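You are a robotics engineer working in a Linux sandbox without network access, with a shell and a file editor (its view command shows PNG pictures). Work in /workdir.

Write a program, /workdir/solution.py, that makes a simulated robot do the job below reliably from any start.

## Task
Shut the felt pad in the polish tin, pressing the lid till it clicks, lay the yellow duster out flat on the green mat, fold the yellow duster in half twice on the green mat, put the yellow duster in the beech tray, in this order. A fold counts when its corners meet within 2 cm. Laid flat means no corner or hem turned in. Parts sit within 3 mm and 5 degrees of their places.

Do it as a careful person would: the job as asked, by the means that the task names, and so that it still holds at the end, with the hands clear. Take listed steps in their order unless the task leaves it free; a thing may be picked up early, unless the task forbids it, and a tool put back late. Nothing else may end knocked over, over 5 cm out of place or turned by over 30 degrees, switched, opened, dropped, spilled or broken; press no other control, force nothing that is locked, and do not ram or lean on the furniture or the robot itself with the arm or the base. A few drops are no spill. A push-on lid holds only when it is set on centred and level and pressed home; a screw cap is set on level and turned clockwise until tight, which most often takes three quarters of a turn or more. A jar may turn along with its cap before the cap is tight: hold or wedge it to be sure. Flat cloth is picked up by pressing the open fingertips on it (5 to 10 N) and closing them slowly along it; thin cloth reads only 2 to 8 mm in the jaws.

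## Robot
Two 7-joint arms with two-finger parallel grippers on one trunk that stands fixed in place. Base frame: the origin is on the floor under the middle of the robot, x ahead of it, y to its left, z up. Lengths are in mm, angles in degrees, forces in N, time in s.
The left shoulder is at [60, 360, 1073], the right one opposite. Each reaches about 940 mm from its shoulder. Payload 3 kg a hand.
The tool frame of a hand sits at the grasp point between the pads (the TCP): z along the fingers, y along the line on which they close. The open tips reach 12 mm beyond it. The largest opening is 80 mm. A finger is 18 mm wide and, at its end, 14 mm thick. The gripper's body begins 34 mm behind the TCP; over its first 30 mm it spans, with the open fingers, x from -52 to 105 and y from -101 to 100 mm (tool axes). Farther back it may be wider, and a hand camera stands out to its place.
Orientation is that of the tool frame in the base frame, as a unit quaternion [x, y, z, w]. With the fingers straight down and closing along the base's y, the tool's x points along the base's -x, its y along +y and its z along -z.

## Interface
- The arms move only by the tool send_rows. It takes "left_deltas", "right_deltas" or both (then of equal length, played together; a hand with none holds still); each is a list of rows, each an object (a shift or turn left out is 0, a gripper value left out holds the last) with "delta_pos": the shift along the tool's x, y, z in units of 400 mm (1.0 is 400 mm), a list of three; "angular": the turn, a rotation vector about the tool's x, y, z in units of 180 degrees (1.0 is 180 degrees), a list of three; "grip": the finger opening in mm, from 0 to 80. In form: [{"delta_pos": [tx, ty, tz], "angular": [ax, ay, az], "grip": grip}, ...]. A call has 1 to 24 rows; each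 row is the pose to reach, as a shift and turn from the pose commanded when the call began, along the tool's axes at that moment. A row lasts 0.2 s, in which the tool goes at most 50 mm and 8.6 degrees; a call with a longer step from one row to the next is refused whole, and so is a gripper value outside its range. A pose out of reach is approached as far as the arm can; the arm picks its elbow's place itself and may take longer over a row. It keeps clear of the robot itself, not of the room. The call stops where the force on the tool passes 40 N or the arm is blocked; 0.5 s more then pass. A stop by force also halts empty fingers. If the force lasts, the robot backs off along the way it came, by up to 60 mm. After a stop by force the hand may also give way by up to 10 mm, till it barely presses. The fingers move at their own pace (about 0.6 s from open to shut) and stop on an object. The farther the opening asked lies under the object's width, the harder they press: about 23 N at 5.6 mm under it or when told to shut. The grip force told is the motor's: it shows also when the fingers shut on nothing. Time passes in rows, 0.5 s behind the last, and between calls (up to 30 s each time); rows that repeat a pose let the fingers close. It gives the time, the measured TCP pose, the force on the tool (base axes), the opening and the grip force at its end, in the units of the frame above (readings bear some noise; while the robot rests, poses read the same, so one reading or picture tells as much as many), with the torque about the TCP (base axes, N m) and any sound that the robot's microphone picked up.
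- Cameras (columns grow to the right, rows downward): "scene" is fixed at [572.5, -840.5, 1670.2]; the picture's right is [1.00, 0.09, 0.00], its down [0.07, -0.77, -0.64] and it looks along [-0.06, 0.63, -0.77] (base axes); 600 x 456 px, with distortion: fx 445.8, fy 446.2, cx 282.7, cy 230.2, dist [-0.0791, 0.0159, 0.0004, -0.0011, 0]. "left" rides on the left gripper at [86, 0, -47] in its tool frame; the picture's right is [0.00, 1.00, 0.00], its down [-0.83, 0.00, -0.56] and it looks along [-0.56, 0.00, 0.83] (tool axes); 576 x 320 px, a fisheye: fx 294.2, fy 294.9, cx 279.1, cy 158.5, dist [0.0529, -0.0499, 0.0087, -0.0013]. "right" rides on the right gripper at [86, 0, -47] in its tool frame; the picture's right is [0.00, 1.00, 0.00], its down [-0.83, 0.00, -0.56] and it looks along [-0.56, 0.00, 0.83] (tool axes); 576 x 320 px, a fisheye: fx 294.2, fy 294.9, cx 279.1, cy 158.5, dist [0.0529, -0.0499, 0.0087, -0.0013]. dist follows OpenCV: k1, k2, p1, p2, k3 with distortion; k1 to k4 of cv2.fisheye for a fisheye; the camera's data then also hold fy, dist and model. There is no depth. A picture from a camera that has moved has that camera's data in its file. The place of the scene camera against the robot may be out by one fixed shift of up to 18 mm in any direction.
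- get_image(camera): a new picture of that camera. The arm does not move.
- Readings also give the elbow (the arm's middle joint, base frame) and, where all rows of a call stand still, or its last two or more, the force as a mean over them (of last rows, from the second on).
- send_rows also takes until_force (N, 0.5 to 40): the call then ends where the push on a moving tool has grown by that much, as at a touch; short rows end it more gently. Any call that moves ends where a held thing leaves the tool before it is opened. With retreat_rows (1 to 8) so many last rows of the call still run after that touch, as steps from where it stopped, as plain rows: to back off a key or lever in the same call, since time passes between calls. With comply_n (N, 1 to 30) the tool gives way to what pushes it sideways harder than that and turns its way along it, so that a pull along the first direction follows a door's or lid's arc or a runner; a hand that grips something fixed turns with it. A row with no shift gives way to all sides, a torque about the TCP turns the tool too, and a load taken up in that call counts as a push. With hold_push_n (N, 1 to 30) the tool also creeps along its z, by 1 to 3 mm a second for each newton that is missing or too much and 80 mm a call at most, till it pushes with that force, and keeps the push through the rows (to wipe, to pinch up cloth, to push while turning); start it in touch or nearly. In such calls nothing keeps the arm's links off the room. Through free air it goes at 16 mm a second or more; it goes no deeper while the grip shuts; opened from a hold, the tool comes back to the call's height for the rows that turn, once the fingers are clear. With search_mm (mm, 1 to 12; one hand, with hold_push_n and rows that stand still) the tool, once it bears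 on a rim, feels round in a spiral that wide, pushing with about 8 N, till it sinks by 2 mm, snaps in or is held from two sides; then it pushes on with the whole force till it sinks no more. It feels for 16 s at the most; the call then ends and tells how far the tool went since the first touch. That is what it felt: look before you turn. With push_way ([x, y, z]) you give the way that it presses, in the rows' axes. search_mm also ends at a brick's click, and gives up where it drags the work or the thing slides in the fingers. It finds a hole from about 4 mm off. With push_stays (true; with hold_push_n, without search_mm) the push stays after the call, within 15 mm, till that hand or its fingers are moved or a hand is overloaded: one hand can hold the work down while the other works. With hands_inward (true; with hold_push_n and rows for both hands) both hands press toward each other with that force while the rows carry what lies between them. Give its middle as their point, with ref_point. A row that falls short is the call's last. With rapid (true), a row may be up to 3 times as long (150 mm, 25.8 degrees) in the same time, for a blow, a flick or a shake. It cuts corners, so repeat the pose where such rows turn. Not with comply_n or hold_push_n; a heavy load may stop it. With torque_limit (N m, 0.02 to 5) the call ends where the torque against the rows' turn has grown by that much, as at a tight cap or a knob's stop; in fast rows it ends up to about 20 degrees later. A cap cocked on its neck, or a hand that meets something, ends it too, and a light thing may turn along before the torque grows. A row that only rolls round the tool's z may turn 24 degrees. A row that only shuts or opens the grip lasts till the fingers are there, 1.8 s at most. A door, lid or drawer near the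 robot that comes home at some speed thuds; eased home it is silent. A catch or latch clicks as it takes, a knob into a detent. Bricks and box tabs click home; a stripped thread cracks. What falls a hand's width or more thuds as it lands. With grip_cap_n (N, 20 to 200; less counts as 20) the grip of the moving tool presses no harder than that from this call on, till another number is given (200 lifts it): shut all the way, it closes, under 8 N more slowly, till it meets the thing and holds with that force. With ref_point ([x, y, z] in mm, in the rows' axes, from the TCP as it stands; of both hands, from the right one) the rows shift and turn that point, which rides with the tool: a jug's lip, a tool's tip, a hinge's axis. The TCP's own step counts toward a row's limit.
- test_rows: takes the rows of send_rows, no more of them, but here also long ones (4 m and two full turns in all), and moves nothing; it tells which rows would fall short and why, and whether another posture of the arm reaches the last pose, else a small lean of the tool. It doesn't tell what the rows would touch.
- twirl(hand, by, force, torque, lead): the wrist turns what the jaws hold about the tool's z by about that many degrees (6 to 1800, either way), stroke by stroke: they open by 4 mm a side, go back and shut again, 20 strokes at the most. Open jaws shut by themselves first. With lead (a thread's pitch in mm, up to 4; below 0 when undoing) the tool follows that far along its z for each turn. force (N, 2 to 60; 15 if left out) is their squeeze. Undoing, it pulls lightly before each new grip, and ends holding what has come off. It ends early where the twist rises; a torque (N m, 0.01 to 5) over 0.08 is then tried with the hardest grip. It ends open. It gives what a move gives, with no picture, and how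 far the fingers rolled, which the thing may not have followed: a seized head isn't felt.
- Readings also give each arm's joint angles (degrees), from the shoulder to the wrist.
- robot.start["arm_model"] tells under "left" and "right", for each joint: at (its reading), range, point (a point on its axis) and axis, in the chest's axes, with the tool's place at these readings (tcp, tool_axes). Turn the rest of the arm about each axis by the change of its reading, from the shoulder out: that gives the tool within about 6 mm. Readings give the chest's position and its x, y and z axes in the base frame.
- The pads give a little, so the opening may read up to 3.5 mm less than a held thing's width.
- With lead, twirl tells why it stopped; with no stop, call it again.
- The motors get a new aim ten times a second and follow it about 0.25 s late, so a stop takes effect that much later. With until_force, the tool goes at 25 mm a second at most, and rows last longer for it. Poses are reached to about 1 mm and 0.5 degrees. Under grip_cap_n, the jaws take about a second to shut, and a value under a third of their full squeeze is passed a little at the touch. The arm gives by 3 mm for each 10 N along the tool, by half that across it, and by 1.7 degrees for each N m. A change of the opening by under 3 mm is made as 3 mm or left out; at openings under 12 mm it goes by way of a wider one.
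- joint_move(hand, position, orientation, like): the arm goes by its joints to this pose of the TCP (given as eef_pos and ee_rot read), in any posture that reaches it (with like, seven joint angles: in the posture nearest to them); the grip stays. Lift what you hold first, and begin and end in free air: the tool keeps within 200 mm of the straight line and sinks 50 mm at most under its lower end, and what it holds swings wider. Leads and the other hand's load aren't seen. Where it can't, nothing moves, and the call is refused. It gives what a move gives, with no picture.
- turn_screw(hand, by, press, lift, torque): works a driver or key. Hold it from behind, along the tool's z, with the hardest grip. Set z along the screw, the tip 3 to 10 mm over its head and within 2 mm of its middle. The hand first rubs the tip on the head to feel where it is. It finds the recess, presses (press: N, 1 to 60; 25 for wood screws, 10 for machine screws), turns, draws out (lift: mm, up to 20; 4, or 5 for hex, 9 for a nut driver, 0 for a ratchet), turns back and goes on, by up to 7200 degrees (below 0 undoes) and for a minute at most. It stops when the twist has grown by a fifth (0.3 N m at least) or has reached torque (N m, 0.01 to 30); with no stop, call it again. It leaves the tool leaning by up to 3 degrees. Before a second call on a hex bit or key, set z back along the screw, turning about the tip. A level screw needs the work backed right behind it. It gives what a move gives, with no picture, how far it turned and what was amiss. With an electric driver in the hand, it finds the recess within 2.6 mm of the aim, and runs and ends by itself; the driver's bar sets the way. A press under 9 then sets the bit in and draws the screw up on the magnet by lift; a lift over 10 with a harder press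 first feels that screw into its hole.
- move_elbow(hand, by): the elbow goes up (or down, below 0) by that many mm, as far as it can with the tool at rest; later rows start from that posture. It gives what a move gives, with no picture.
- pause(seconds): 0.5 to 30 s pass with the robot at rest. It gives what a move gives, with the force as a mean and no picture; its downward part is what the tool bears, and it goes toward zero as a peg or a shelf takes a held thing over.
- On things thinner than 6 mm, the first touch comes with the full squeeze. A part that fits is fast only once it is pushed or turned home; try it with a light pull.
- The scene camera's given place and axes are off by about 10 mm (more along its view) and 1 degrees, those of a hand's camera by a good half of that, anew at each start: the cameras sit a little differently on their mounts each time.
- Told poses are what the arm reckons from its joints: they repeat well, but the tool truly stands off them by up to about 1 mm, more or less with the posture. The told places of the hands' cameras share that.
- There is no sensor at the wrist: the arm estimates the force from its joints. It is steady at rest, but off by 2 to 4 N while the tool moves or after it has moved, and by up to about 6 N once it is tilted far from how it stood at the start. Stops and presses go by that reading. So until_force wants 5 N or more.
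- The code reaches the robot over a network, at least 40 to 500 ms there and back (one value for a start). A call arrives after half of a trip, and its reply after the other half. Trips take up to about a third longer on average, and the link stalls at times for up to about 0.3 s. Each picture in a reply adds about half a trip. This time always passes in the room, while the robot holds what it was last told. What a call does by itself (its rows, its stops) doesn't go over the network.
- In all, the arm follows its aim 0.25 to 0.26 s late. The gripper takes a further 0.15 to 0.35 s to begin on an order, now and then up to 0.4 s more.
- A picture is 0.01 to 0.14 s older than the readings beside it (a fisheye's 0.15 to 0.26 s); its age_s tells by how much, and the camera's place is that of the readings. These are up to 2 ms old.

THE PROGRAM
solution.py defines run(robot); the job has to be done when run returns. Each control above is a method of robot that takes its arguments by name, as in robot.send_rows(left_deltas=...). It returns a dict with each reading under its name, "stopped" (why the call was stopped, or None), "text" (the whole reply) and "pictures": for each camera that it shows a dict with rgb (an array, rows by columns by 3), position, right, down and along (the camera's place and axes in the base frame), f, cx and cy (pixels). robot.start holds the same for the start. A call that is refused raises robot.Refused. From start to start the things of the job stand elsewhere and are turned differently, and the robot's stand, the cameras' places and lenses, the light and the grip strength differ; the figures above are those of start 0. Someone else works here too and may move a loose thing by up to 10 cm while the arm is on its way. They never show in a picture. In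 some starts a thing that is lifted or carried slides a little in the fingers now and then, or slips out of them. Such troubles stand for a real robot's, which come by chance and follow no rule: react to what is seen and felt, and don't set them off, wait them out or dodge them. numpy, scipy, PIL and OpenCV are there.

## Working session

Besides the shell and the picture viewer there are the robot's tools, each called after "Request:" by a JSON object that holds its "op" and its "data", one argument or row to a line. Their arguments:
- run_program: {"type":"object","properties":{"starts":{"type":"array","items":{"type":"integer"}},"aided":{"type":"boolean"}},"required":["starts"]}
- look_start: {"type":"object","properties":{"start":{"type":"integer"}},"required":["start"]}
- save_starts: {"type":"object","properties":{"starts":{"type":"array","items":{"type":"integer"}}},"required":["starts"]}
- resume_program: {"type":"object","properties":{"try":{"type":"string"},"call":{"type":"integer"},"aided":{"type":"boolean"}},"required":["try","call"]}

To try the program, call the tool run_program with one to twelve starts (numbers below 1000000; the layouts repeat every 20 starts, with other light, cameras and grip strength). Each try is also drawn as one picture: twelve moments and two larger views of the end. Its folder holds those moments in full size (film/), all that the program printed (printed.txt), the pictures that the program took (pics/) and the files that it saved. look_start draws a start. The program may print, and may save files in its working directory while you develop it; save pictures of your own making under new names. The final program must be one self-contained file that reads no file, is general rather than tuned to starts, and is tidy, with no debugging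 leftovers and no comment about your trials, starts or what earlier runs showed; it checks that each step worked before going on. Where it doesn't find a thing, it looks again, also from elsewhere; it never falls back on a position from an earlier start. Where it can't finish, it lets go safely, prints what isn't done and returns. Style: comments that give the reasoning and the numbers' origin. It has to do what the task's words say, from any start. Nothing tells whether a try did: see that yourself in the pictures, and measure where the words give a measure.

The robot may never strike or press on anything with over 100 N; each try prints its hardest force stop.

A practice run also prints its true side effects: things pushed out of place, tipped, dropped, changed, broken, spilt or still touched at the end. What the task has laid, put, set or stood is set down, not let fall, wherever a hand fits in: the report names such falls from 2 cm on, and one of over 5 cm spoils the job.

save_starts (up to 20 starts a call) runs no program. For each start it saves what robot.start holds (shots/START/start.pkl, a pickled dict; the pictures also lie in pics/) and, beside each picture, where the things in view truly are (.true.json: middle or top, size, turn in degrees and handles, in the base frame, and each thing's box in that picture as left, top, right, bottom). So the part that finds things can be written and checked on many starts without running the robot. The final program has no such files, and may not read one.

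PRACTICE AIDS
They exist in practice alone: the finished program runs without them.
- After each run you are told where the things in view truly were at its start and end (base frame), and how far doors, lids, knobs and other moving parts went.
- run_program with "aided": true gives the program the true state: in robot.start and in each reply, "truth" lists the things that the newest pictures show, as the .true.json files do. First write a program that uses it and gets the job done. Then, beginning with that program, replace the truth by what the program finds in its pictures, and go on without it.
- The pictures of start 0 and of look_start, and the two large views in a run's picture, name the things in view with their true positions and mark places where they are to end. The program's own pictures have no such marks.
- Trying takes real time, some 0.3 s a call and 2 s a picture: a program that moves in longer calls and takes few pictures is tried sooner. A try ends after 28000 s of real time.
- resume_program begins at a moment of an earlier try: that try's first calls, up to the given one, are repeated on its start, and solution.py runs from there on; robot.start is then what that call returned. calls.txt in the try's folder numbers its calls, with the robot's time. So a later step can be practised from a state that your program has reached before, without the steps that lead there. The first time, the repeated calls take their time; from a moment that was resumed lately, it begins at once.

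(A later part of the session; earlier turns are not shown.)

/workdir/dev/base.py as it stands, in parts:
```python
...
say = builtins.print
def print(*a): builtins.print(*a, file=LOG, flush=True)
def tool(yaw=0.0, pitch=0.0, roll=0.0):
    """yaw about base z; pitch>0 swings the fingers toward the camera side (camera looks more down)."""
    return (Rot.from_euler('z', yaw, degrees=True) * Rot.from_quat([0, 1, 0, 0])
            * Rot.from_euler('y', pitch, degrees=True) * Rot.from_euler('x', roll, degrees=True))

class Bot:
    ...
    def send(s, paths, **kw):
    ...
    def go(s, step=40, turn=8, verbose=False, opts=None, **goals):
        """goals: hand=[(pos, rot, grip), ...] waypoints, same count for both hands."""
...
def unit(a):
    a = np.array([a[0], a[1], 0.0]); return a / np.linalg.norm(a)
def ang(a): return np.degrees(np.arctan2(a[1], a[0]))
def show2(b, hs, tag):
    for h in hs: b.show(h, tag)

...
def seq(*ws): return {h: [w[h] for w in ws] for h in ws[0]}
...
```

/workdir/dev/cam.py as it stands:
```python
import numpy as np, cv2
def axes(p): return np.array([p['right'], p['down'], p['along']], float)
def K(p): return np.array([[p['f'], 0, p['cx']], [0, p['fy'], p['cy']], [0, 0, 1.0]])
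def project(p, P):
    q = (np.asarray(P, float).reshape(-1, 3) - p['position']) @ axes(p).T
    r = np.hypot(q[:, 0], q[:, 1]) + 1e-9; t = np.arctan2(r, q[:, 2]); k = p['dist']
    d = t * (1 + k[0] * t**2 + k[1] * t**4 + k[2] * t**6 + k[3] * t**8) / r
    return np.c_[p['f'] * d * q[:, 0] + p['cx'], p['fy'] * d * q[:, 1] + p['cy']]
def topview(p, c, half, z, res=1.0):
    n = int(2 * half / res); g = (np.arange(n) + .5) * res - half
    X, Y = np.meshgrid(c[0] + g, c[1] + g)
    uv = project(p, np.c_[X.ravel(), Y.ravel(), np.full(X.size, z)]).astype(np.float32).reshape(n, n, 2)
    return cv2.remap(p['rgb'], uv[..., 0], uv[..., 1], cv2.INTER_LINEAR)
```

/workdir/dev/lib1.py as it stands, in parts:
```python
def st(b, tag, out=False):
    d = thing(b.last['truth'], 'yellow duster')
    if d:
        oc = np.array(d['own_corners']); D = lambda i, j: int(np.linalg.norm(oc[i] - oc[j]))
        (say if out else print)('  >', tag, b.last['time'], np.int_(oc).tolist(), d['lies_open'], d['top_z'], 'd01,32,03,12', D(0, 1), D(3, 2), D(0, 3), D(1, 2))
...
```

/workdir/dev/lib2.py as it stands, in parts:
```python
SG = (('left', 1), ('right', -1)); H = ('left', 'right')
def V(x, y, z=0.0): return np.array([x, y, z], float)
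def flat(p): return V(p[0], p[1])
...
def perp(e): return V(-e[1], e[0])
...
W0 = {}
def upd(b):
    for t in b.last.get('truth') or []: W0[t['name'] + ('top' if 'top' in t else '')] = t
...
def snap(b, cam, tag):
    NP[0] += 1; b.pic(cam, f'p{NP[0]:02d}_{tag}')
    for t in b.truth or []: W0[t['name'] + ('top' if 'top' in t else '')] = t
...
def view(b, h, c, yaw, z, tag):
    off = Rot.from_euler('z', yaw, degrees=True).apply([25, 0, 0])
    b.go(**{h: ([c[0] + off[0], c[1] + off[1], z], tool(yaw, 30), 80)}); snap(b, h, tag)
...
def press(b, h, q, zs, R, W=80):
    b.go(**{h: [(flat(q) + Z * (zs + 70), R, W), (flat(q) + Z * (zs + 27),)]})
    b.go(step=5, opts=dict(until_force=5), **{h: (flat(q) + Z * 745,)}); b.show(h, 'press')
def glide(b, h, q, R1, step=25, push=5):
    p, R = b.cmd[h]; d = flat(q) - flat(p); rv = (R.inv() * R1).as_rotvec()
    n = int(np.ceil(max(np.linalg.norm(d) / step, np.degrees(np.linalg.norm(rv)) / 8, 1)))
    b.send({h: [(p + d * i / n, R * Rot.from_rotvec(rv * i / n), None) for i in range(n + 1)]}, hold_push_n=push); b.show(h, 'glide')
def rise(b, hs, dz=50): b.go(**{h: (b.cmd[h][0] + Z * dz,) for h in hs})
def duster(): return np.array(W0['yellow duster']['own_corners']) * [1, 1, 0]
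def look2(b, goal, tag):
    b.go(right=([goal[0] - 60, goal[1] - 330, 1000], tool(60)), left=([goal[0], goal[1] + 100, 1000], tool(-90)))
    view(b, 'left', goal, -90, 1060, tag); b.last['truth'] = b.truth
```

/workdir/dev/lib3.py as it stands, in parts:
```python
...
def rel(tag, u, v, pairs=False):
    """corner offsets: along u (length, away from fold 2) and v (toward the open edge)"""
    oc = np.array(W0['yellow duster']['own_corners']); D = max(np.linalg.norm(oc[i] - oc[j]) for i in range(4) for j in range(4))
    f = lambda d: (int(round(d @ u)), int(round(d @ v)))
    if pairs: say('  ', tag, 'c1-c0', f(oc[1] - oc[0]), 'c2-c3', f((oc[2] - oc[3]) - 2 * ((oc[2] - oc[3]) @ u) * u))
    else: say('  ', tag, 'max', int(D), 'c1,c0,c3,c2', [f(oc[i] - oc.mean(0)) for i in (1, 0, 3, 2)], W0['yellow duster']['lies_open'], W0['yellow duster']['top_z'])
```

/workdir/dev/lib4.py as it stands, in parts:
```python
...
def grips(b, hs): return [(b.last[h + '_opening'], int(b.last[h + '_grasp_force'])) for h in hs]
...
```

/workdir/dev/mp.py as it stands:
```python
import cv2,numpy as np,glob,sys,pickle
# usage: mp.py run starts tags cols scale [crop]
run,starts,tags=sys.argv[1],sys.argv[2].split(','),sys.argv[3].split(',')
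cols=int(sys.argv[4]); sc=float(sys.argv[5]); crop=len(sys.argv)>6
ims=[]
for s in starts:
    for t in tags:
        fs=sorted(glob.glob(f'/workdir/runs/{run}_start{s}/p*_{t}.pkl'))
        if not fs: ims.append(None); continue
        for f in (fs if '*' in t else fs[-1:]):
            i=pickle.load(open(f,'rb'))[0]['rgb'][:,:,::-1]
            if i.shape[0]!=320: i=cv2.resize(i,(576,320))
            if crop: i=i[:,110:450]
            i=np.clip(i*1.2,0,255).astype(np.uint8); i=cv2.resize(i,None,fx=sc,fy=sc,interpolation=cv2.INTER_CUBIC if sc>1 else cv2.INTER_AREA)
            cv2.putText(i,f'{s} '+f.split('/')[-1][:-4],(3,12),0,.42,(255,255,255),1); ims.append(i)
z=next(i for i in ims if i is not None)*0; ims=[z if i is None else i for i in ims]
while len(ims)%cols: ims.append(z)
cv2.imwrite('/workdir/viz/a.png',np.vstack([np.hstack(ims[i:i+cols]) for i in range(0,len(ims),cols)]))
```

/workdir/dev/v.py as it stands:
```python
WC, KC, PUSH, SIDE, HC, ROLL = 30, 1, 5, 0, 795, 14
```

```bash
cd /workdir; python dev/mp.py 017 0,20,11,31 fold1,turned,liftR,fold2 4 0.9 c; cat dev/e8.py; cat runs/017_start20/log.txt | tail -40
```

```text
SG = (('left', 1), ('right', -1)); H = ('left', 'right')
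def V(x, y, z=0.0): return np.array([x, y, z], float)
def flat(p): return V(p[0], p[1])
def dirn(a): return V(np.cos(np.radians(a)), np.sin(np.radians(a)))
def perp(e): return V(-e[1], e[0])
def rect(c, a, lx, ly): return np.array([flat(c) + sx * lx / 2 * dirn(a) + sy * ly / 2 * dirn(a + 90) for sx, sy in [(-1, -1), (1, -1), (1, 1), (-1, 1)]])
def outside(P, q): return -cv2.pointPolygonTest(np.float32(P[:, :2]), (float(q[0]), float(q[1])), True)
W0 = {}
def upd(b):
    for t in b.last.get('truth') or []: W0[t['name'] + ('top' if 'top' in t else '')] = t
NP = [0]
def snap(b, cam, tag):
    NP[0] += 1; b.pic(cam, f'p{NP[0]:02d}_{tag}')
    for t in b.truth or []: W0[t['name'] + ('top' if 'top' in t else '')] = t
def tray(): t = W0['beech traytop']; return flat(t['top']), (t['yaw'] + 45) % 90 - 45
def board(): t = W0['polished walnut board']; return flat(t['centre']), (t['yaw'] + 180) % 180 - 90
def pos(n): return flat(W0[n]['centre'])
def view(b, h, c, yaw, z, tag):
    off = Rot.from_euler('z', yaw, degrees=True).apply([25, 0, 0])
    b.go(**{h: ([c[0] + off[0], c[1] + off[1], z], tool(yaw, 30), 80)}); snap(b, h, tag)
def best_yaw(c, r, others):
    T = rect(*tray(), 236, 236)
    def room(a):
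        pts = [c + s * (r + 18) * dirn(a + 90) for s in (1, -1)]
        return min(40, *[outside(T, p) for p in pts], *[np.linalg.norm(p - o) - 30 for p in pts for o in others]) - abs(a) * .02
    return max(range(-90, 91, 10), key=room)
def tin_step(b):
    h = 'right'; names = ['felt pad', 'red tin lid', 'polish tin']
    def hover(n, top, yaw, tag, g=80):
        for k in range(2):
            c = pos(n); b.go(right=(c + Z * (top + 60), tool(yaw), g)); snap(b, h, tag)
            if np.linalg.norm(pos(n) - c) < 3: break
            say('moved', n, c, pos(n))
        return pos(n)
    b.go(right=(pos('polish tin') + Z * 900, tool(0)))
    hover('polish tin', 781, -60, 'tinA'); b.go(right=(None, tool(30))); hover('polish tin', 781, 120, 'tinB'); b.go(right=(None, tool(30)))
    y = best_yaw(pos('felt pad'), 20, [pos(n) for n in names[1:]])
    b.go(right=(pos('felt pad') + Z * 850, tool(y)))
    c = hover('felt pad', 757, y, 'pad')
    b.go(right=(c + Z * 790, None, 60)); b.go(step=10, right=(c + Z * 762.5,))
    b.go(opts=dict(grip_cap_n=20), right=(None, None, 0)); b.show(h, 'padgrip')
    b.go(right=(c + Z * 841, None, 0)); snap(b, h, 'padheld')
    t = pos('polish tin'); b.go(right=(t + Z * 841, None, 0)); snap(b, h, 'padover'); t = pos('polish tin')
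    b.go(step=10, right=(t + Z * 812, None, 0)); b.go(step=4, right=(t + Z * 795, None, 0)); b.show(h, 'padin'); upd(b); print(W0['felt pad'])
    b.go(right=(None, None, 50)); print(b.last['text'][-200:]); b.go(right=(t + Z * 841, None, 80)); snap(b, h, 'padin'); print(W0['felt pad'])
    y = best_yaw(pos('red tin lid'), 30, [pos('polish tin')])
    b.go(right=(pos('red tin lid') + Z * 850, tool(y)))
    c = hover('red tin lid', 756, y, 'lid')
    b.go(right=(c + Z * 790,)); b.go(step=10, right=(c + Z * 756,))
    b.go(opts=dict(grip_cap_n=40), right=(None, None, 0)); b.show(h, 'lidgrip')
    b.go(right=(c + Z * 841, None, 0)); snap(b, h, 'lidheld')
    t = pos('polish tin'); b.go(right=(t + Z * 841, None, 0)); snap(b, h, 'lidover'); t = pos('polish tin') + V(*LIDERR)
    b.go(step=10, right=(t + Z * 803, None, 0))
    b.go(step=3, opts=dict(until_force=6), right=(t + Z * 775, None, 0)); b.show(h, 'lidtouch'); print(b.last['text'][:600]); upd(b); print(W0['red tin lid'], W0['polish tin'])
    p, R = b.cmd[h]
    b.send({h: [(p, R, 0)] * 10}, hold_push_n=28, **(dict(search_mm=4) if SEARCH else {})); b.show(h, 'lidpress'); print(b.last['text'][:900]); print({k: v for k, v in b.last.items() if 'sound' in k or 'hear' in k}); upd(b)
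    say('lid', LIDERR, SEARCH, W0['red tin lid']['centre'], W0['red tin lid']['tilt'], W0['polish tin']['centre'], 'click' in b.last['text'])
    b.go(right=(None, None, 80)); b.go(right=(t + Z * 845,)); snap(b, h, 'shut')
    b.go(opts=dict(grip_cap_n=200), right=(t + Z * 900,))
def move_tray(b, goals):
    c, a = tray(); g = lambda c, a, z: c + dirn(a + 90) * 114.5 + Z * z
    b.go(right=[(flat(b.cmd['right'][0]) + Z * 900,), (g(c, a, 840), tool(a), 40)]); snap(b, 'right', 'wall'); c, a = tray()
    b.go(step=15, right=(g(c, a, 763), tool(a), 40)); b.go(right=(None, None, 0)); b.show('right', 'wall')
    b.go(step=20, turn=4, right=[(g(c, a, 763), tool(a), 0) for c, a in goals]); b.show('right', 'tray')
    b.go(right=(None, None, 30)); b.go(right=(b.cmd['right'][0] + Z * 130,)); upd(b); print(tray(), goals)
def plan_tray(edge):
    c, a = tray(); tin = pos('polish tin'); best = None
    for a1 in (a, a / 2, 0):
        for dx in range(-30, 201, 10):
            c1 = c + V(dx, 0); c1[1] += edge - rect(c1, a1, 236, 236)[:, 1].max()
            for way in ([(c1, a1)], [(c + V(dx, 0), a1), (c1, a1)]):
                ps = [(c, a)] + way; gap = min(outside(rect(p + (q - p) * k, u + (v - u) * k, 236, 236), tin) - 30 for (p, u), (q, v) in zip(ps, ps[1:]) for k in np.linspace(0, 1, 12)[1:])
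                cost = np.linalg.norm(c1 - c) + abs(dx) + abs(a1 - a) + 30 * len(way) + 20 * max(0, 20 - gap)
                if gap > 8 and (best is None or cost < best[0]): best = cost, way
    return best[1] if best else None
def press(b, h, q, zs, R, W=80):
    b.go(**{h: [(flat(q) + Z * (zs + 70), R, W), (flat(q) + Z * (zs + 27),)]})
    b.go(step=5, opts=dict(until_force=5), **{h: (flat(q) + Z * 745,)}); b.show(h, 'press')
def glide(b, h, q, R1, step=25, push=5):
    p, R = b.cmd[h]; d = flat(q) - flat(p); rv = (R.inv() * R1).as_rotvec()
    n = int(np.ceil(max(np.linalg.norm(d) / step, np.degrees(np.linalg.norm(rv)) / 8, 1)))
    b.send({h: [(p + d * i / n, R * Rot.from_rotvec(rv * i / n), None) for i in range(n + 1)]}, hold_push_n=push); b.show(h, 'glide')
def rise(b, hs, dz=50): b.go(**{h: (b.cmd[h][0] + Z * dz,) for h in hs})
def duster(): return np.array(W0['yellow duster']['own_corners']) * [1, 1, 0]
def look2(b, goal, tag):
    b.go(right=([goal[0] - 60, goal[1] - 330, 1000], tool(60)), left=([goal[0], goal[1] + 100, 1000], tool(-90)))
    view(b, 'left', goal, -90, 1060, tag); b.last['truth'] = b.truth
def run(robot):
    global LIDERR, SEARCH
    b = Bot(robot); no = start_no(robot); upd(b)
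    idx = [4, 2, 14, 15, 6, 9, 17, 3, 13, 16, 19, 0].index(no)
    two, W2, off, push, lean, seqn = [(0, 80, 70, 7, 0, 0), (0, 80, 45, 10, 0, 0), (1, 80, 0, 7, 0, 0), (1, 80, 0, 7, 12, 0), (1, 60, 0, 7, 12, 0), (1, 80, 0, 7, 12, 1)][idx % 6]
    LIDERR = [(0, 0), (1, 0), (2, 0), (0, 0), (1.5, 0), (3, 0)][idx % 6]; SEARCH = idx % 6 >= 3
    say('variant', two, W2, off, push, lean, seqn)
    b.go(left=([560, 230, 1130], tool(0, 30), 80), right=([700, -330, 1130], tool(0, 30), 80)); snap(b, 'left', 'surveyL'); snap(b, 'right', 'surveyR')
    mat = flat(W0['green mattop']['top'])
    tin_step(b)
    low = rect(*board(), 360, 170)[:, 1].min() - mat[1]; high = rect(*tray(), 236, 236)[:, 1].max() - mat[1]
    L = np.clip(low - 175, -25, 55); home = None
    if high + 180 < L: L = max(high + 180, min(L, 19))
    else:
        way = plan_tray(mat[1] + L - 180); home = tray(); view(b, 'right', tray()[0], 0, 1060, 'tray'); move_tray(b, way)
    goal = mat + V(0, L); print('lane', L, low, high)
    b.go(right=([goal[0] - 60, goal[1] - 330, 1000], tool(60)))
    # off the board
    view(b, 'left', pos('yellow duster'), -90, 1060, 'onboard')
    q = np.array(W0['yellow duster']['corners']); c = pos('yellow duster'); q = q[np.argsort(q[:, 0])]; u = unit(q[2:].mean(0) - q[:2].mean(0))
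    bc, ba = board(); B = rect(bc, ba, 360, 170)
    cands = [(abs(k) + 3 * abs(l - 12), c + k * u + l * perp(u)) for k in range(-110, 111, 5) for l in range(-15, 21, 5)]
    p = min([x for x in cands if max(outside(B, x[1] + s * 47 * u) for s in (1, -1)) < -10], key=lambda x: x[0])[1]; print('press offset', p - c)
    press(b, 'left', p, 770, tool(ang(u) - 90))
    nb = dirn(ba - 90); p1 = p + nb * (85 + 22 - (p - bc) @ nb)
    glide(b, 'left', p1, tool(ba - 90))
    b.go(step=5, opts=dict(until_force=5), left=(flat(b.cmd['left'][0]) + Z * 745,)); b.show('left', 'retouch')
    glide(b, 'left', flat(b.cmd['left'][0]) + nb * 60, tool(ba - 90))
    glide(b, 'left', goal + V((p - c) @ u, -30), tool(-90)); rise(b, ['left'], 60)
    if low < L + 170:
        view(b, 'left', board()[0] + V(0, -60), -90, 1060, 'board')
        bc, ba = board(); nb = dirn(ba + 90); sg = -np.sign(ba)
        q = bc - nb * 85 + sg * dirn(ba) * (140 if abs(ba) > 8 else 60); need = L + 175 - low
        b.go(left=[(q - nb * 25 + Z * 850, tool(ba - 90), 0), (q - nb * 25 + Z * 759,)])
        b.go(step=10, left=(q + nb * (need * .85 - 9) + Z * 759,)); b.show('left', 'pushed')
        b.go(left=[(b.cmd['left'][0] - nb * 10,), (b.cmd['left'][0] - nb * 10 + Z * 100,)]); upd(b); say('board', need, (board()[0] - bc).round(), board()[1] - ba, rect(*board(), 360, 170)[:, 1].min() - mat[1] - L)
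    view(b, 'left', goal, -90, 1060, 'strip0'); b.last['truth'] = b.truth; st(b, 'strip0')
    oc = duster(); e, n = frame(oc); p = oc[0] + 131 * e + 42 * n; a0 = ang(e) - 12
    press(b, 'left', p, 750, tool(a0 - 90))
    glide(b, 'left', goal, tool(a0 - 90 - 45 - ang(e) / 2)); glide(b, 'left', goal + V(-128, 0), tool(-192)); rise(b, ['left'], 60)
    view(b, 'left', goal, -90, 1060, 'strip1'); b.last['truth'] = b.truth; st(b, 'strip1')
    oc = duster(); e, n = frame(oc); o = oc[0]; say('  strip', [[int((c - o) @ e), int((c - o) @ n)] for c in oc[1:]])
    P = lambda s, t, z=0: o + s * e + t * n + Z * z
    a = {'left': (-8, 42), 'right': (215, 35)}; z1 = {'left': (30, 278), 'right': (253, 268)}; hh = 115
    sp = {h: (P(*a[h]), tool(ang(n) - sg * 90)) for h, sg in SG}
    ready(b, sp); pinchN(b, sp, 38, zs=746); say('  tt', [b.last[h + '_opening'] for h in H])
    def w(k, z, g=0): return {h: (P(*(np.array(a[h]) * (1 - k) + np.array(z1[h]) * k), 755 + z), sp[h][1], g) for h in H}
    b.go(step=30, **seq(w(.12, hh * .65), w(.5, hh), w(.85, hh * .7), w(1.03, 30))); b.go(step=10, **w(.98, 1)); show2(b, H, 'opened'); st(b, 'pulled')
    b.send({h: [(b.cmd[h][0], sp[h][1], g) for g in (0, 0, 44, 44)] + [(b.cmd[h][0] + n * 8 * i, sp[h][1], 44) for i in range(1, 4)] for h in H}, hold_push_n=3); show2(b, H, 'spread')
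    rise(b, H)
    look2(b, goal, 'flat'); st(b, 'flat', 1); oc = duster()
    if W0['yellow duster']['lies_open'] < 0.9: return
    # fold 1
    mL, mR = (oc[0] + oc[1]) / 2, (oc[3] + oc[2]) / 2; e = unit(mR - mL); n = perp(e)
    sp = {'left': (mL + 22 * e, tool(ang(n) - 90)), 'right': (mR - 22 * e, tool(ang(n) + 90))}
    ready(b, sp); pinchN(b, sp, 44)
    if min(b.last[h + '_opening'] for h in H) < 1: say('missed'); return
    half = np.linalg.norm(mR - mL) / 2 - 22
    def at(x, z, g=0): return {h: ([x, goal[1] + sg * half, z], tool(-sg * 90), g) for h, sg in SG}
    x0 = (mL[0] + mR[0]) / 2
    b.go(step=25, **seq(at(x0, 930), at(goal[0] + 110, 925))); st(b, 'hang1'); show2(b, H, 'hang1')
    xe = goal[0] - 75
    b.go(step=20, **seq(at(goal[0] + 80, 885), at(xe + 30, 775), at(xe, 760))); st(b, 'down1')
    b.go(step=10, **seq(at(xe - 5, 762, 30), at(xe - 10, 770, 30), at(xe - 15, 810, 30)))
    look2(b, goal, 'fold1'); st(b, 'fold1', 1); oc = duster()
    # fold 2
    mL, mR = (oc[0] + oc[1]) / 2, (oc[3] + oc[2]) / 2; e = unit(mR - mL); n = perp(e)
    press(b, 'left', (mL + mR) / 2 - 72 * n, 746, tool(ang(n))); glide(b, 'left', goal, tool(-90)); rise(b, ['left'], 60)
    view(b, 'left', goal, -90, 1060, 'turned'); b.last['truth'] = b.truth; st(b, 'turned'); oc = duster()
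    mL, mR = (oc[0] + oc[1]) / 2, (oc[3] + oc[2]) / 2; e = unit(mR - mL); n = perp(e); m = (mL + mR) / 2   # n points to the open edge (-y)
    if two: lat = {'left': 120, 'right': 20}
    else: lat = {'left': 146 - off}
    hs = list(lat); sgn = dict(SG)
    sp = {h: (m - lat[h] * n, tool(ang(n) + (0 if h == 'left' else 180), -lean)) for h in hs}
    if two: ready(b, sp)
    else: b.go(left=(sp['left'][0] + Z * 900, sp['left'][1]))
    if seqn:
        for h in hs: pinchN(b, {h: sp[h]}, W2, push, zs=745)
    else: pinchN(b, sp, W2, push, zs=745)
    say('  f2', [b.last[h + '_opening'] for h in hs])
    def at(x, z, g=0): return {h: ([x, goal[1] - 73 + lat[h], z], tool(-sgn[h] * 90, -lean), g) for h in hs}
    b.go(step=25, **seq(at(m[0], 920), at(goal[0] + 110, 915))); st(b, 'hang2', 1); show2(b, hs, 'hang2'); b.pic('scene')
    xe = goal[0] - 65
    b.go(step=20, **seq(at(goal[0] + 80, 870), at(xe + 30, 778), at(xe, 765))); st(b, 'down2')
    b.go(step=10, **seq(at(xe - 5, 767, 40), at(xe - 15, 775, 40), at(xe - 25, 820, 40)))
    look2(b, goal, 'fold2'); st(b, 'fold2', 1)
    b.go(left=([goal[0], goal[1] + 300, 1050],))
    if home is not None:
        view(b, 'right', tray()[0], 0, 1060, 'tray2'); move_tray(b, way[-2::-1] + [home])
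    view(b, 'right', goal + V(0, -60), 90, 1060, 'packet')
    q = np.array(W0['yellow duster']['corners']); oc = duster(); m = oc.mean(0); x0 = q[:, 0].min(); print(q)
    R = tool(90); pinchN(b, {'right': (V(x0 + 16, m[1] + 73), R)}, 56, zs=752); say('  carry', b.last['right_opening'])
    tc, ta = tray(); u = dirn(ta)
    def at(s, z, g=0): return (tc + u * s + Z * z, tool(90 + ta), g)
    b.go(step=25, right=[(flat(b.cmd['right'][0]) + V(50, 0, 870), R, 0), (flat(b.cmd['right'][0]) + V(60, 0, 950), R, 0), at(75, 950)]); st(b, 'hang3'); b.show('right', 'hang3'); b.pic('scene')
    b.go(step=15, right=[at(75, 905), at(55, 875), at(-45, 785), at(-65, 772)]); st(b, 'down3')
    b.go(step=10, right=[at(-68, 774, 30), at(-72, 782, 30), at(-80, 830, 30)])
    view(b, 'right', tc, 90, 1060, 'final'); b.last['truth'] = b.truth; st(b, 'final', 1)
shut t=120.0 left pos=[541.7, 51.2, 754.2] F=[0.9, -0.2, 2.0] open=2.3 gf=36.8 real=268
shut t=120.0 right pos=[539.2, -211.1, 754.4] F=[0.2, 0.2, 2.8] open=2.0 gf=37.8 real=268
  > hang1 123.7 [[716, 80, 763], [723, 77, 765], [724, -231, 765], [714, -228, 763]] 0.11 917.0 d01,32,03,12 7 10 308 308
hang1 t=123.7 left pos=[712.0, 57.2, 914.2] F=[-0.2, -0.5, -1.1] open=2.3 gf=36.7 real=288
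hang1 t=123.7 right pos=[712.0, -206.3, 915.5] F=[-0.4, 0.3, 0.7] open=2.0 gf=36.3 real=288
  > down1 127.6 [[594, 81, 741], [599, 79, 744], [600, -230, 743], [597, -227, 741]] 0.5 761.0 d01,32,03,12 6 4 308 309
  > fold1 133.6 [[590, 83, 741], [594, 81, 744], [600, -228, 743], [597, -225, 741]] 0.51 756.0 d01,32,03,12 5 4 308 309
press t=139.4 left pos=[522.2, -72.8, 754.6] F=[0.6, 0.5, 1.7] open=79.5 gf=0.0 real=331
glide t=142.7 left pos=[538.7, -77.0, 754.5] F=[-2.4, 0.3, 5.6] open=79.5 gf=0.0 real=344
  off left 3.9 [537.8 -75.2 811.2] [538.7 -77.  814.5] []
     then 3.6
  > turned 147.3 [[694, -142, 741], [692, -147, 744], [385, -157, 743], [388, -154, 741]] 0.51 756.0 d01,32,03,12 6 4 306 307
hem 7.076194715211594 5.12231397193751
touch t=155.9 left pos=[537.1, -50.8, 757.6] F=[0.4, -0.3, -0.4] open=79.5 gf=0.1 real=366
touch t=155.9 right pos=[539.8, -139.7, 757.2] F=[-1.5, -1.0, 3.1] open=79.9 gf=0.0 real=366
pinch t=162.0 left pos=[536.9, -53.2, 756.2] F=[-0.2, -0.5, 7.3] open=4.3 gf=8.4 real=395
pinch t=162.0 right pos=[539.8, -139.4, 757.2] F=[-0.1, -1.2, 7.1] open=4.6 gf=36.9 real=395
shut t=163.8 left pos=[536.7, -52.9, 756.3] F=[0.8, -0.8, 3.6] open=4.3 gf=8.4 real=403
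shut t=163.8 right pos=[539.8, -139.4, 757.3] F=[1.0, -0.9, 4.0] open=4.6 gf=37.2 real=403
  off left 2.5 [536.3 -52.6 807.7] [536.9 -53.2 810. ] []
     then 2.3
  > hang2 170.6 [[716, -149, 763], [720, -148, 785], [694, -141, 763], [697, -136, 762]] 0.09 920.0 d01,32,03,12 22 5 23 34
  off right 2.0 [ 473.1 -133.4  766.9] [ 473.  -134.1  765. ] []
     then 2.2
  > down2 176.3 [[593, -153, 741], [565, -156, 744], [577, -141, 741], [589, -133, 741]] 0.22 787.0 d01,32,03,12 28 14 20 19
  off right 3.2 [ 446.9 -133.4  817.1] [ 448.  -134.1  820. ] []
     then 3.1
  > fold2 184.3 [[590, -154, 741], [563, -158, 744], [574, -143, 741], [586, -135, 741]] 0.28 779.0 d01,32,03,12 27 14 19 18
  off left 2.3 [ 539.1  325.2 1052. ] [ 538.  325. 1050.] []
     then 1.9
press t=194.4 right pos=[512.2, -74.1, 757.2] F=[0.4, -0.9, 2.3] open=59.7 gf=0.1 real=492
glide t=197.7 right pos=[436.9, -140.4, 756.3] F=[1.7, 1.5, 6.7] open=59.7 gf=0.2 real=508
  off right 2.3 [ 438.  -117.2 1058.7] [ 436.5 -116.  1060. ] []
     then 2.5
  off right 3.0 [ 435.3 -209.7  771.7] [ 438.2 -210.3  772. ] []
     then 2.8
touch t=209.3 right pos=[437.3, -210.3, 756.9] F=[-1.2, -0.7, 4.0] open=30.4 gf=0.1 real=531
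swept t=211.8 right pos=[437.2, -198.5, 758.6] F=[-0.6, -1.3, 8.9] open=2.0 gf=36.7 real=541
shut t=212.9 right pos=[437.2, -198.6, 758.9] F=[0.7, -0.4, 3.0] open=2.0 gf=37.2 real=545
  > final 225.5 [[512, -300, 747], [518, -317, 751], [503, -313, 747], [495, -302, 747]] 0.27 780.0 d01,32,03,12 18 13 17 16
```

View /workdir/viz/a.png

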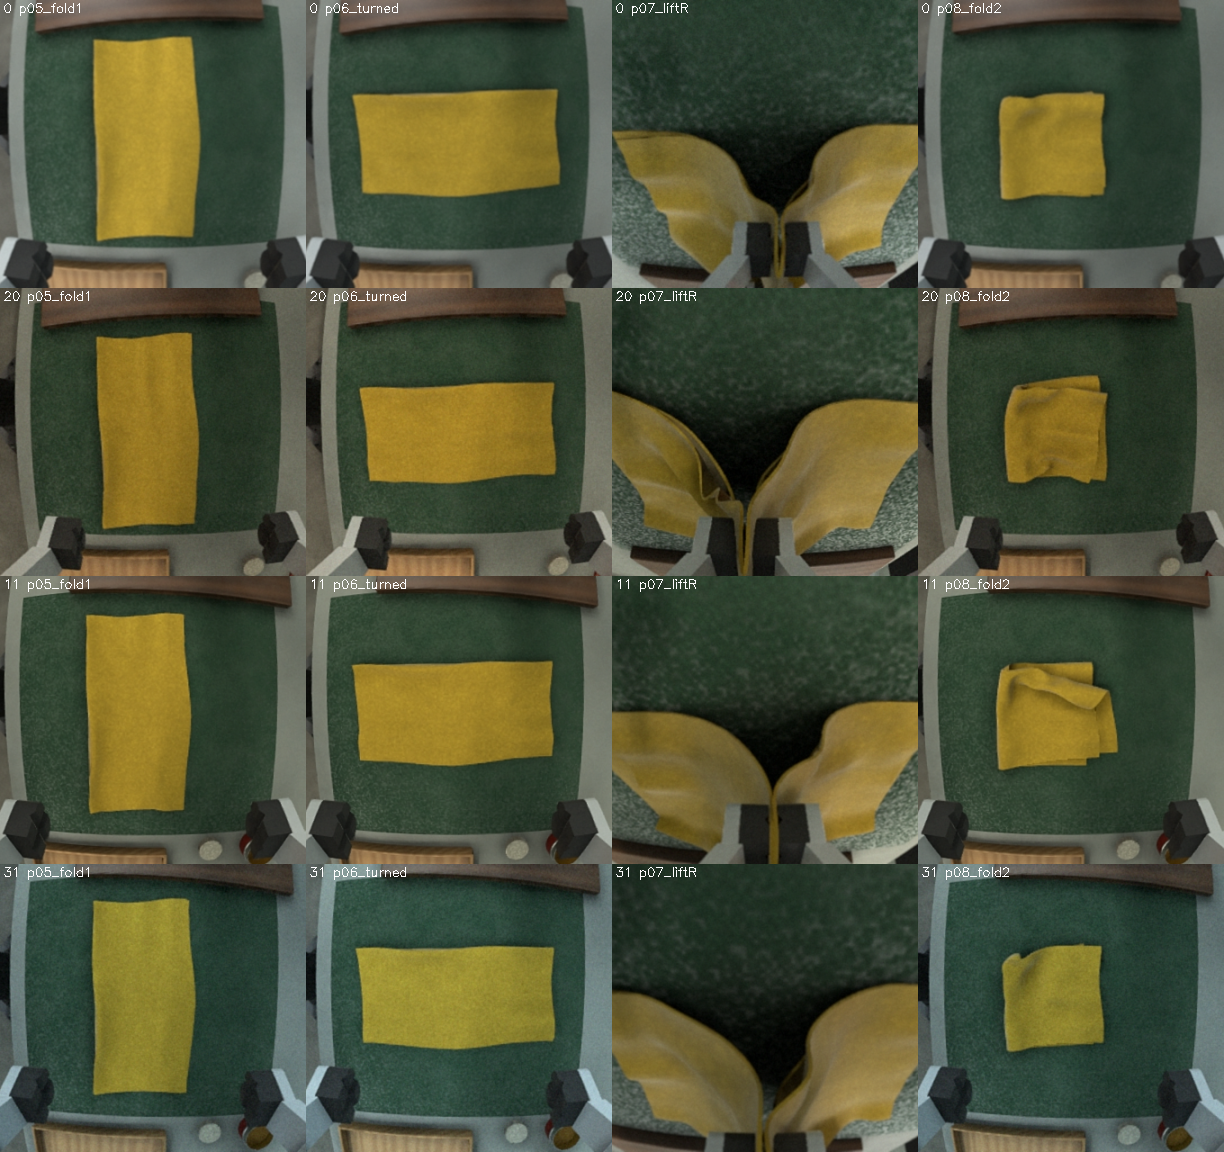

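View /workdir/start0/pics/000_scene.png

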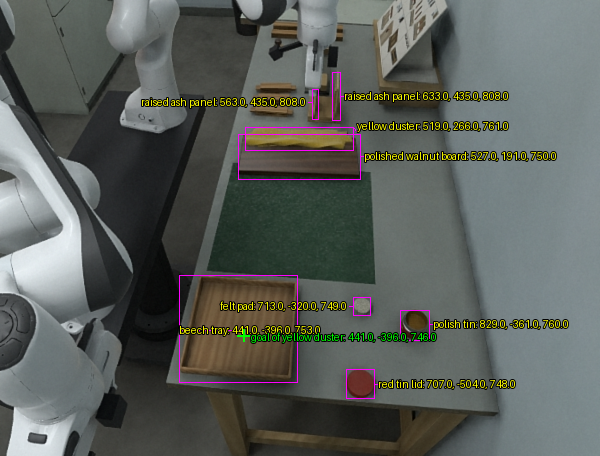

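```bash
cd /workdir; python - <<'E'
import json,glob
for n in range(20):
    t=json.load(open(f'shots/{n}/pics/000_scene.true.json'))
    ts=t['things'] if isinstance(t,dict) else t
    d={x['name']+('T' if 'top' in x else ''):x for x in ts}
    m=d['green matT']['top']
    print(n,m,[ (k,v.get('top'),v.get('size')) for k,v in d.items() if 'table' in k or 'bench' in k], 'tray',d['beech trayT']['top'],d['beech trayT']['yaw'])
E
cat dev/e10.py; cat dev/e12.py | head -30; grep -n "get_image" runs/017_start20/calls.txt
```

```text
0 [538.0, -50.0, 740.0] [] tray [441.0, -396.0, 746.0] -89.0
1 [488.0, 0.0, 740.0] [] tray [422.0, -323.0, 746.0] -76.0
2 [538.0, 0.0, 740.0] [] tray [462.0, -288.0, 746.0] -80.0
3 [538.0, -100.0, 740.0] [] tray [509.0, -421.0, 746.0] -93.0
4 [588.0, -100.0, 740.0] [] tray [566.0, -324.0, 746.0] -69.0
5 [538.0, 50.0, 740.0] [] tray [443.0, -268.0, 746.0] -88.0
6 [538.0, -100.0, 740.0] [] tray [520.0, -327.0, 746.0] -94.0
7 [538.0, -50.0, 740.0] [] tray [449.0, -333.0, 746.0] -82.0
8 [538.0, 50.0, 740.0] [] tray [474.0, -224.0, 746.0] -101.0
9 [588.0, -100.0, 740.0] [] tray [521.0, -360.0, 746.0] -72.0
10 [488.0, 0.0, 740.0] [] tray [407.0, -306.0, 746.0] -89.0
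11 [538.0, -50.0, 740.0] [] tray [448.0, -391.0, 746.0] -90.0
12 [588.0, 0.0, 740.0] [] tray [491.0, -263.0, 746.0] -92.0
13 [588.0, -50.0, 740.0] [] tray [590.0, -268.0, 746.0] -90.0
14 [588.0, -50.0, 740.0] [] tray [493.0, -393.0, 746.0] -88.0
15 [488.0, -100.0, 740.0] [] tray [456.0, -313.0, 746.0] -101.0
16 [538.0, 0.0, 740.0] [] tray [455.0, -246.0, 746.0] -99.0
17 [588.0, 100.0, 740.0] [] tray [522.0, -141.0, 746.0] -108.0
18 [588.0, -50.0, 740.0] [] tray [537.0, -312.0, 746.0] -89.0
19 [538.0, 50.0, 740.0] [] tray [443.0, -187.0, 746.0] -94.0
def run(robot):
    b = Bot(robot); no = start_no(robot); upd(b)
    idx = [0, 20, 40, 60, 11, 31, 51, 71, 7, 27, 10, 30].index(no)
    W, k, gap = [(30, 1, 5), (40, 1, 5), (50, 1, 5), (60, 1, 5), (30, 0, 5), (40, 0, 5), (50, 0, 5), (60, 0, 5), (40, 1, -8), (50, 1, -8), (40, 1, 5), (50, 1, 5)][idx]
    rl = 25 if idx >= 10 else 0
    Wc, kc = [(40, 1), (50, 1), (60, 1)][idx % 3]
    say('variant', W, k, gap, rl, 'carry', Wc, kc)
    goal = fetch(b); unpleat(b, goal, 40)
    if W0['yellow duster']['lies_open'] < 0.85: return
    stretch(b, goal, (1, 3)); stretch(b, goal, (0, 2))
    look2(b, goal, 'flat'); st(b, 'flat')
    if not fold1(b, goal): return
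    oc = duster()
    mL, mR = (oc[0] + oc[1]) / 2, (oc[3] + oc[2]) / 2; e = unit(mR - mL); n = perp(e)   # e: toward -x, n: to the open edge (-y)
    rel('fold1', -e, n, True)
    sgn = dict(SG); lat = {'left': 130, 'right': 17}
    end = mL - e * max((oc[0] - mL) @ -e, (oc[1] - mL) @ -e)
    E = {h: (end - lat[h] * n, e, tool(ang(n) + (0 if h == 'left' else 180))) for h in H}
    ready(b, {h: (q, R) for h, (q, d, R) in E.items()})
    sweep(b, E, W, gap, k); say('   f2', grips(b, H)); st(b, 'pinched')
    l = W - gap; Lh = np.linalg.norm(mR - mL) / 2; s0 = Lh - l; m = (mL + mR) / 2
    def at(s, z, g=0, r=0): return {h: (m - e * s - lat[h] * n + Z * (755 + z), Rot.from_rotvec(n * np.radians(r)) * E[h][2], g) for h in H}
    b.go(step=15, **at(s0 - 5, 40)); st(b, 'lifted'); say('   lifted z', [int(c[2]) for c in W0['yellow duster']['own_corners']] if upd(b) is None else 0, grips(b, H)); snap(b, 'right', 'liftR')
    b.go(step=20, **seq(at(s0 * .5, s0 * .65), at(0, s0 * .75, 0, rl / 2), at(-s0 * .55, s0 * .6, 0, rl), at(-s0 - 2, 25, 0, rl), at(-s0 - 3, 12, 0, rl))); st(b, 'down2'); snap(b, 'right', 'downR')
    b.go(step=10, **seq(at(-s0 - 3, 14, 50, rl), at(-s0 - 5, 20, 50, rl), at(-s0 - 15, 70, 50, rl / 2)))
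    look2(b, goal, 'fold2'); st(b, 'fold2'); rel('fold2', e, n)
    b.go(left=([goal[0], goal[1] + 300, 1050],))
    tc, ta = tray(); u = dirn(ta - 90)
    press(b, 'right', pos('yellow duster'), 760, tool(ang(e)), 60); glide(b, 'right', tc - u * 255, tool(90 + ta)); rise(b, ['right'], 60)
    view(b, 'right', tc - u * 255, 90, 1060, 'packet'); rel('turned', -u, -perp(u))
    q = np.array(W0['yellow duster']['corners']); c = pos('yellow duster'); front = max((flat(p) - c) @ u for p in q); print(q, c)
    R = tool(ta); sweep(b, {'right': (c + u * front, -u, R)}, Wc, 6, kc, zs=760); say('   carry', grips(b, ['right']))
    def at(s, z, g=0): return (tc + u * s + Z * z, R, g)
    s0 = (flat(b.cmd['right'][0]) - tc) @ u; s1 = 75 - (Wc - 6) + 8
    b.go(step=15, right=[at(s0 + 15, 820)]); snap(b, 'right', 'carryR')
    b.go(step=15, right=[at(-30, 820), at(s1 - 25, 790), at(s1, 772)]); st(b, 'down3')
    b.go(step=10, right=[at(s1, 774, 50), at(s1 + 3, 782, 50), at(s1 + 8, 830, 50)])
    view(b, 'right', tc, 90, 1060, 'final'); b.last['truth'] = b.truth; st(b, 'final'); rel('final', -u, -perp(u))
def run(robot):
    b = Bot(robot); upd(b); snap(b, 'right', 'packet')
    tc, ta = tray(); u = dirn(ta - 90); rel('before', -u, perp(u))
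    C = outline(lastpic(), pos('yellow duster')); c = pos('yellow duster')
    q = np.array(W0['yellow duster']['corners']); front = max((flat(p) - c) @ u for p in q)
    side = (C - C.mean(0)) @ perp(u); s = (C - C.mean(0)) @ u; front -= s.max() - s[abs(side - SIDE) < 9].max()
    R = Rot.from_rotvec(perp(u) * np.radians(ROLL)) * tool(ta); print(R.apply([0,0,1]) @ u); sweep(b, {'right': (c + u * front + perp(u) * SIDE, -u, R)}, WC, 4, KC, zs=750, push=PUSH); say('   carry', grips(b, ['right'])); upd(b); rel('pinched', -u, perp(u))
    def at(s, z, g=0): return (tc + u * s + perp(u) * SIDE + Z * z, R, g)
    s0 = (flat(b.cmd['right'][0]) - tc) @ u; s1 = 75 - (WC - 4) + 12
    b.go(step=10, right=[at(s0 + 20, HC), at(-118, HC)]); snap(b, 'right', 'carryR'); rel('at rim', -u, perp(u))
    b.go(step=15, right=[at(-60, HC)]); upd(b); rel('over', -u, perp(u))
    b.go(step=15, right=[at(s1 - 40, 780), at(s1, 768)]); upd(b); rel('down', -u, perp(u))
    b.go(step=10, right=[at(s1, 768, 40), at(s1 + 3, 780, 40), at(s1 + 8, 830, 40)])
    view(b, 'right', tc, 90, 1060, 'final'); b.last['truth'] = b.truth; st(b, 'final'); rel('final', -u, perp(u))
12:12 21.9 s get_image
21:21 38.3 s get_image
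38:38 73.3 s get_image
58:58 107.3 s get_image
70:70 133.8 s get_image
77:77 147.5 s get_image
86:86 166.8 s get_image
94:94 184.6 s get_image
103:103 202.4 s get_image
113:113 225.7 s get_image
```

```bash
cd /workdir; cat > dev/lib5.py <<'E'
def Ry(a): return Rot.from_euler('y', a, degrees=True)
def cz(b): upd(b); return [int(W0['yellow duster']['own_corners'][i][2]) for i in (1, 0, 3, 2)]
def edge_grip(b, ys, ex, phi, margin=2, h=6, W=50, lean=0, pics=True):
    """ys: hand -> y. ex: table edge x."""
    zd = V(np.sin(np.radians(phi)), 0, -np.cos(np.radians(phi))); yd = V(np.cos(np.radians(phi)), 0, np.sin(np.radians(phi)))
    sgn = dict(SG); R = {k: Ry(-phi) * tool(-sgn[k] * 90, -lean) for k in ys}
    tip = {k: V(ex, y, 740) - zd * margin + yd * h for k, y in ys.items()}
    P = {k: tip[k] - R[k].apply([0, 0, 12]) for k in ys}
    b.go(**{k: [(P[k] - zd * 30 + Z * 90, R[k], W), (P[k] - zd * 30,)] for k in ys}); show2(b, ys, 'pre')
    b.go(step=8, **{k: (P[k],) for k in ys}); show2(b, ys, 'in')
    if pics: snap(b, list(ys)[-1], 'edgeopen')
    b.send({k: [(P[k], R[k], w) for w in (W - 10, W - 20, W - 30, 13, 0, 0, 0)] for k in ys}, grip_cap_n=40); show2(b, ys, 'closed')
    if pics: snap(b, list(ys)[-1], 'edgeshut')
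    return P, R
E
cat > dev/e14.py <<'E'
def run(robot):
    b = Bot(robot); upd(b); snap(b, 'left', 'turned')
    mat = flat(W0['green mattop']['top']); ex = mat[0] - 235
    oc = duster(); mL, mR = (oc[0] + oc[1]) / 2, (oc[3] + oc[2]) / 2; e = unit(mR - mL); n = perp(e); m = (mL + mR) / 2; Lh = np.linalg.norm(mR - mL) / 2
    rel('fold1', -e, n, True)
    c = m - 72 * n; goal = V(ex - OV + Lh, c[1])
    press(b, 'left', c, 746, tool(ang(n))); glide(b, 'left', goal, tool(-90)); rise(b, ['left'], 60)
    view(b, 'left', goal + V(-60, 0), -90, 1060, 'over'); b.last['truth'] = b.truth; st(b, 'over', 1)
    oc = duster(); yo = (oc[2][1] + oc[3][1]) / 2; xf = (oc[0][0] + oc[1][0]) / 2; yf = (oc[0][1] + oc[1][1]) / 2
    ys = {'left': yo + 132, 'right': yo + 17}
    b.go(left=([ex + 60, ys['left'] + 30, 950], tool(-90))); b.go(right=([ex + 60, ys['right'] - 30, 950], tool(90)))
    P, R = edge_grip(b, ys, ex, PHI); say('grip', grips(b, H))
    sgn = dict(SG)
    def at(x, z, phi, g=0): return {k: (V(x, ys[k] + (yf - yo) * (x - ex) / 300, z), Ry(-phi) * tool(-sgn[k] * 90), g) for k in H}
    b.go(step=10, **at(ex + 10, 800, PHI)); say('lifted', cz(b), grips(b, H)); snap(b, 'right', 'liftR')
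    b.go(step=20, **seq(at(ex + 70, 850, PHI / 2), at(xf - 150, 868, 0), at(xf - 70, 845, -15), at(xf - 12, 790, -28), at(xf - 3, 765, -28))); st(b, 'down2', 1); snap(b, 'right', 'downR'); show2(b, H, 'down')
    b.go(step=10, **seq(at(xf - 1, 772, -28, 20), at(xf + 10, 785, -28, 30), at(xf + 25, 830, -15, 30)))
    look2(b, V(xf - 75, c[1]), 'fold2'); st(b, 'fold2', 1); rel('fold2', V(1, 0), V(0, -1))
E
echo "OV=20; PHI=45" > dev/v.py
sh dev/mk.sh dev/base.py dev/cam.py dev/lib1.py dev/lib2.py dev/lib3.py dev/lib4.py dev/lib5.py dev/v.py dev/e14.py
```

```text
(no output)
```

Request:
{"op": "resume_program", "data": {
  "try": "017_start20",
  "call": 77,
  "aided": true
}}

```text
start 20: the program ran to its end; ended at 210 s after 30 calls; force stops 1, the hardest at 40 N; side effects: none; picture: runs/018_start20/film.png
truly, at the start (base frame, mm): polish tin middle [829.0, -361.0, 760.0], turned -110.0 degrees; felt pad middle [713.0, -320.0, 749.0], turned -162.0 degrees; red tin lid middle [707.0, -504.0, 748.0], turned 170.0 degrees; yellow duster middle [519.0, 266.0, 761.0], its own corners [[399.0, 205.0, 761.0], [348.0, 266.0, 761.0], [641.0, 329.0, 749.0], [691.0, 262.0, 761.0]], 37% lying open; green mat top [538.0, -50.0, 740.0], turned -90.0 degrees; beech tray top [441.0, -396.0, 746.0], turned -89.0 degrees; beech tray middle [441.0, -396.0, 753.0], turned -89.0 degrees; polished walnut board middle [527.0, 191.0, 750.0], turned -87.0 degrees; raised ash panel middle [563.0, 435.0, 808.0], turned -90.0 degrees; oak end rail middle [418.0, 410.0, 750.0], turned -91.0 degrees
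truly, at the end (base frame, mm): polish tin middle [829.0, -361.0, 760.0], turned -110.0 degrees; felt pad middle [713.0, -320.0, 749.0], turned -162.0 degrees; red tin lid middle [707.0, -504.0, 748.0], turned 170.0 degrees; yellow duster middle [513.0, -81.0, 745.0], its own corners [[580.0, -153.0, 741.0], [580.0, -157.0, 742.0], [597.0, -152.0, 745.0], [574.0, -150.0, 759.0]], 26% lying open; green mat top [538.0, -50.0, 740.0], turned -90.0 degrees; beech tray top [441.0, -396.0, 746.0], turned -89.0 degrees; beech tray middle [441.0, -396.0, 753.0], turned -89.0 degrees; polished walnut board middle [527.0, 191.0, 750.0], turned -87.0 degrees
   fold1 c1-c0 (-2, 5) c2-c3 (3, 3)
  > over 158.8 [[590, -150, 741], [588, -154, 744], [281, -152, 742], [284, -149, 737]] 0.51 756.0 d01,32,03,12 5 6 306 307
grip [(4.6, 5), (4.3, 13)]
lifted [744, 741, 786, 809] [(3.0, 37), (3.6, 10)]
  > down2 199.7 [[580, -152, 741], [580, -155, 744], [560, -151, 796], [548, -145, 772]] 0.25 796.0 d01,32,03,12 4 27 45 55
  > fold2 209.4 [[580, -153, 741], [580, -157, 742], [597, -152, 745], [574, -150, 759]] 0.26 767.0 d01,32,03,12 4 27 19 17
   fold2 max 27 c1,c0,c3,c2 [(-3, 4), (-3, 0), (-9, -3), (14, -1)] 0.26 767.0
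```

```bash
cd /workdir; python dev/mp.py 018 20 over,edgeopen,edgeshut,liftR,downR,fold2 2 1; cat runs/018_start20/log.txt
```

```text
press t=152.4 left pos=[537.9, -76.5, 754.8] F=[0.9, -0.1, 1.1] open=79.5 gf=0.0 real=279
glide t=154.4 left pos=[437.2, -78.3, 754.6] F=[1.1, -0.5, 4.4] open=79.5 gf=0.0 real=284
  off left 3.4 [435.6 -77.6 811.7] [437.2 -78.3 814.6] []
     then 3.1
  off left 117.4 [300.9 -10.4 889.8] [276.1 -18.5 775.4] ['left hand out of reach, approached as far as the arm can: row 5 (row 5: the arm would meet the other arm; short by 14.0 mm and 5.0 degrees)']
     then 117.4
  off right 105.4 [ 291.1 -138.2  879.6] [ 276.1 -133.5  775.4] ['left hand out of reach, approached as far as the arm can: row 5 (row 5: the arm would meet the other arm; short by 14.0 mm and 5.0 degrees)']
     then 105.4
pre t=168.4 left pos=[301.1, -10.4, 889.8] F=[-0.2, 0.1, -0.3] open=49.5 gf=0.0 real=301
pre t=168.4 right pos=[291.1, -138.2, 879.6] F=[0.2, 0.6, 0.9] open=50.2 gf=0.1 real=301
  off left 30.0 [268.5 -18.1 762.4] [297.3 -18.5 754.1] ["left hand out of reach, approached as far as the arm can: row 17 (row 17: the arm would meet the robot's body; short by 4.0 mm and 0.0 degrees)"]
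     then 30.0
  off right 16.6 [ 280.9 -133.8  756. ] [ 297.3 -133.5  754.1] ["left hand out of reach, approached as far as the arm can: row 17 (row 17: the arm would meet the robot's body; short by 4.0 mm and 0.0 degrees)"]
     then 16.6
in t=174.9 left pos=[268.5, -18.0, 762.5] F=[-0.2, -0.9, -0.2] open=49.5 gf=0.1 real=307
in t=174.9 right pos=[280.9, -133.8, 756.0] F=[0.6, 0.8, 0.9] open=50.2 gf=0.1 real=307
closed t=188.2 left pos=[293.0, -18.9, 751.7] F=[-2.9, 1.6, 11.1] open=4.6 gf=5.1 real=340
closed t=188.2 right pos=[294.2, -133.2, 753.1] F=[-6.4, 0.9, 3.5] open=4.3 gf=13.9 real=340
  off left 13.7 [320.7 -18.4 788.7] [313.  -18.6 800. ] []
     then 13.4
  off right 6.6 [ 318.1 -134.   795.8] [ 313.  -133.6  800. ] []
     then 6.6
STOPPED stopped in row 18 (left hand): the force on the tool passed its limit at 40 N (the readings are from after the stop); the commanded pose is now the measured one
down t=199.7 left pos=[553.6, -20.8, 765.0] F=[2.5, 1.0, 9.8] open=3.0 gf=36.7 real=389
down t=199.7 right pos=[553.7, -134.7, 781.1] F=[0.0, -0.2, -1.8] open=3.6 gf=11.3 real=389
  off right 2.5 [ 453.2 -407.5 1002.3] [ 454. -408. 1000.] ['stops so far: 1, the hardest at 40 N']
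     then 2.3
```

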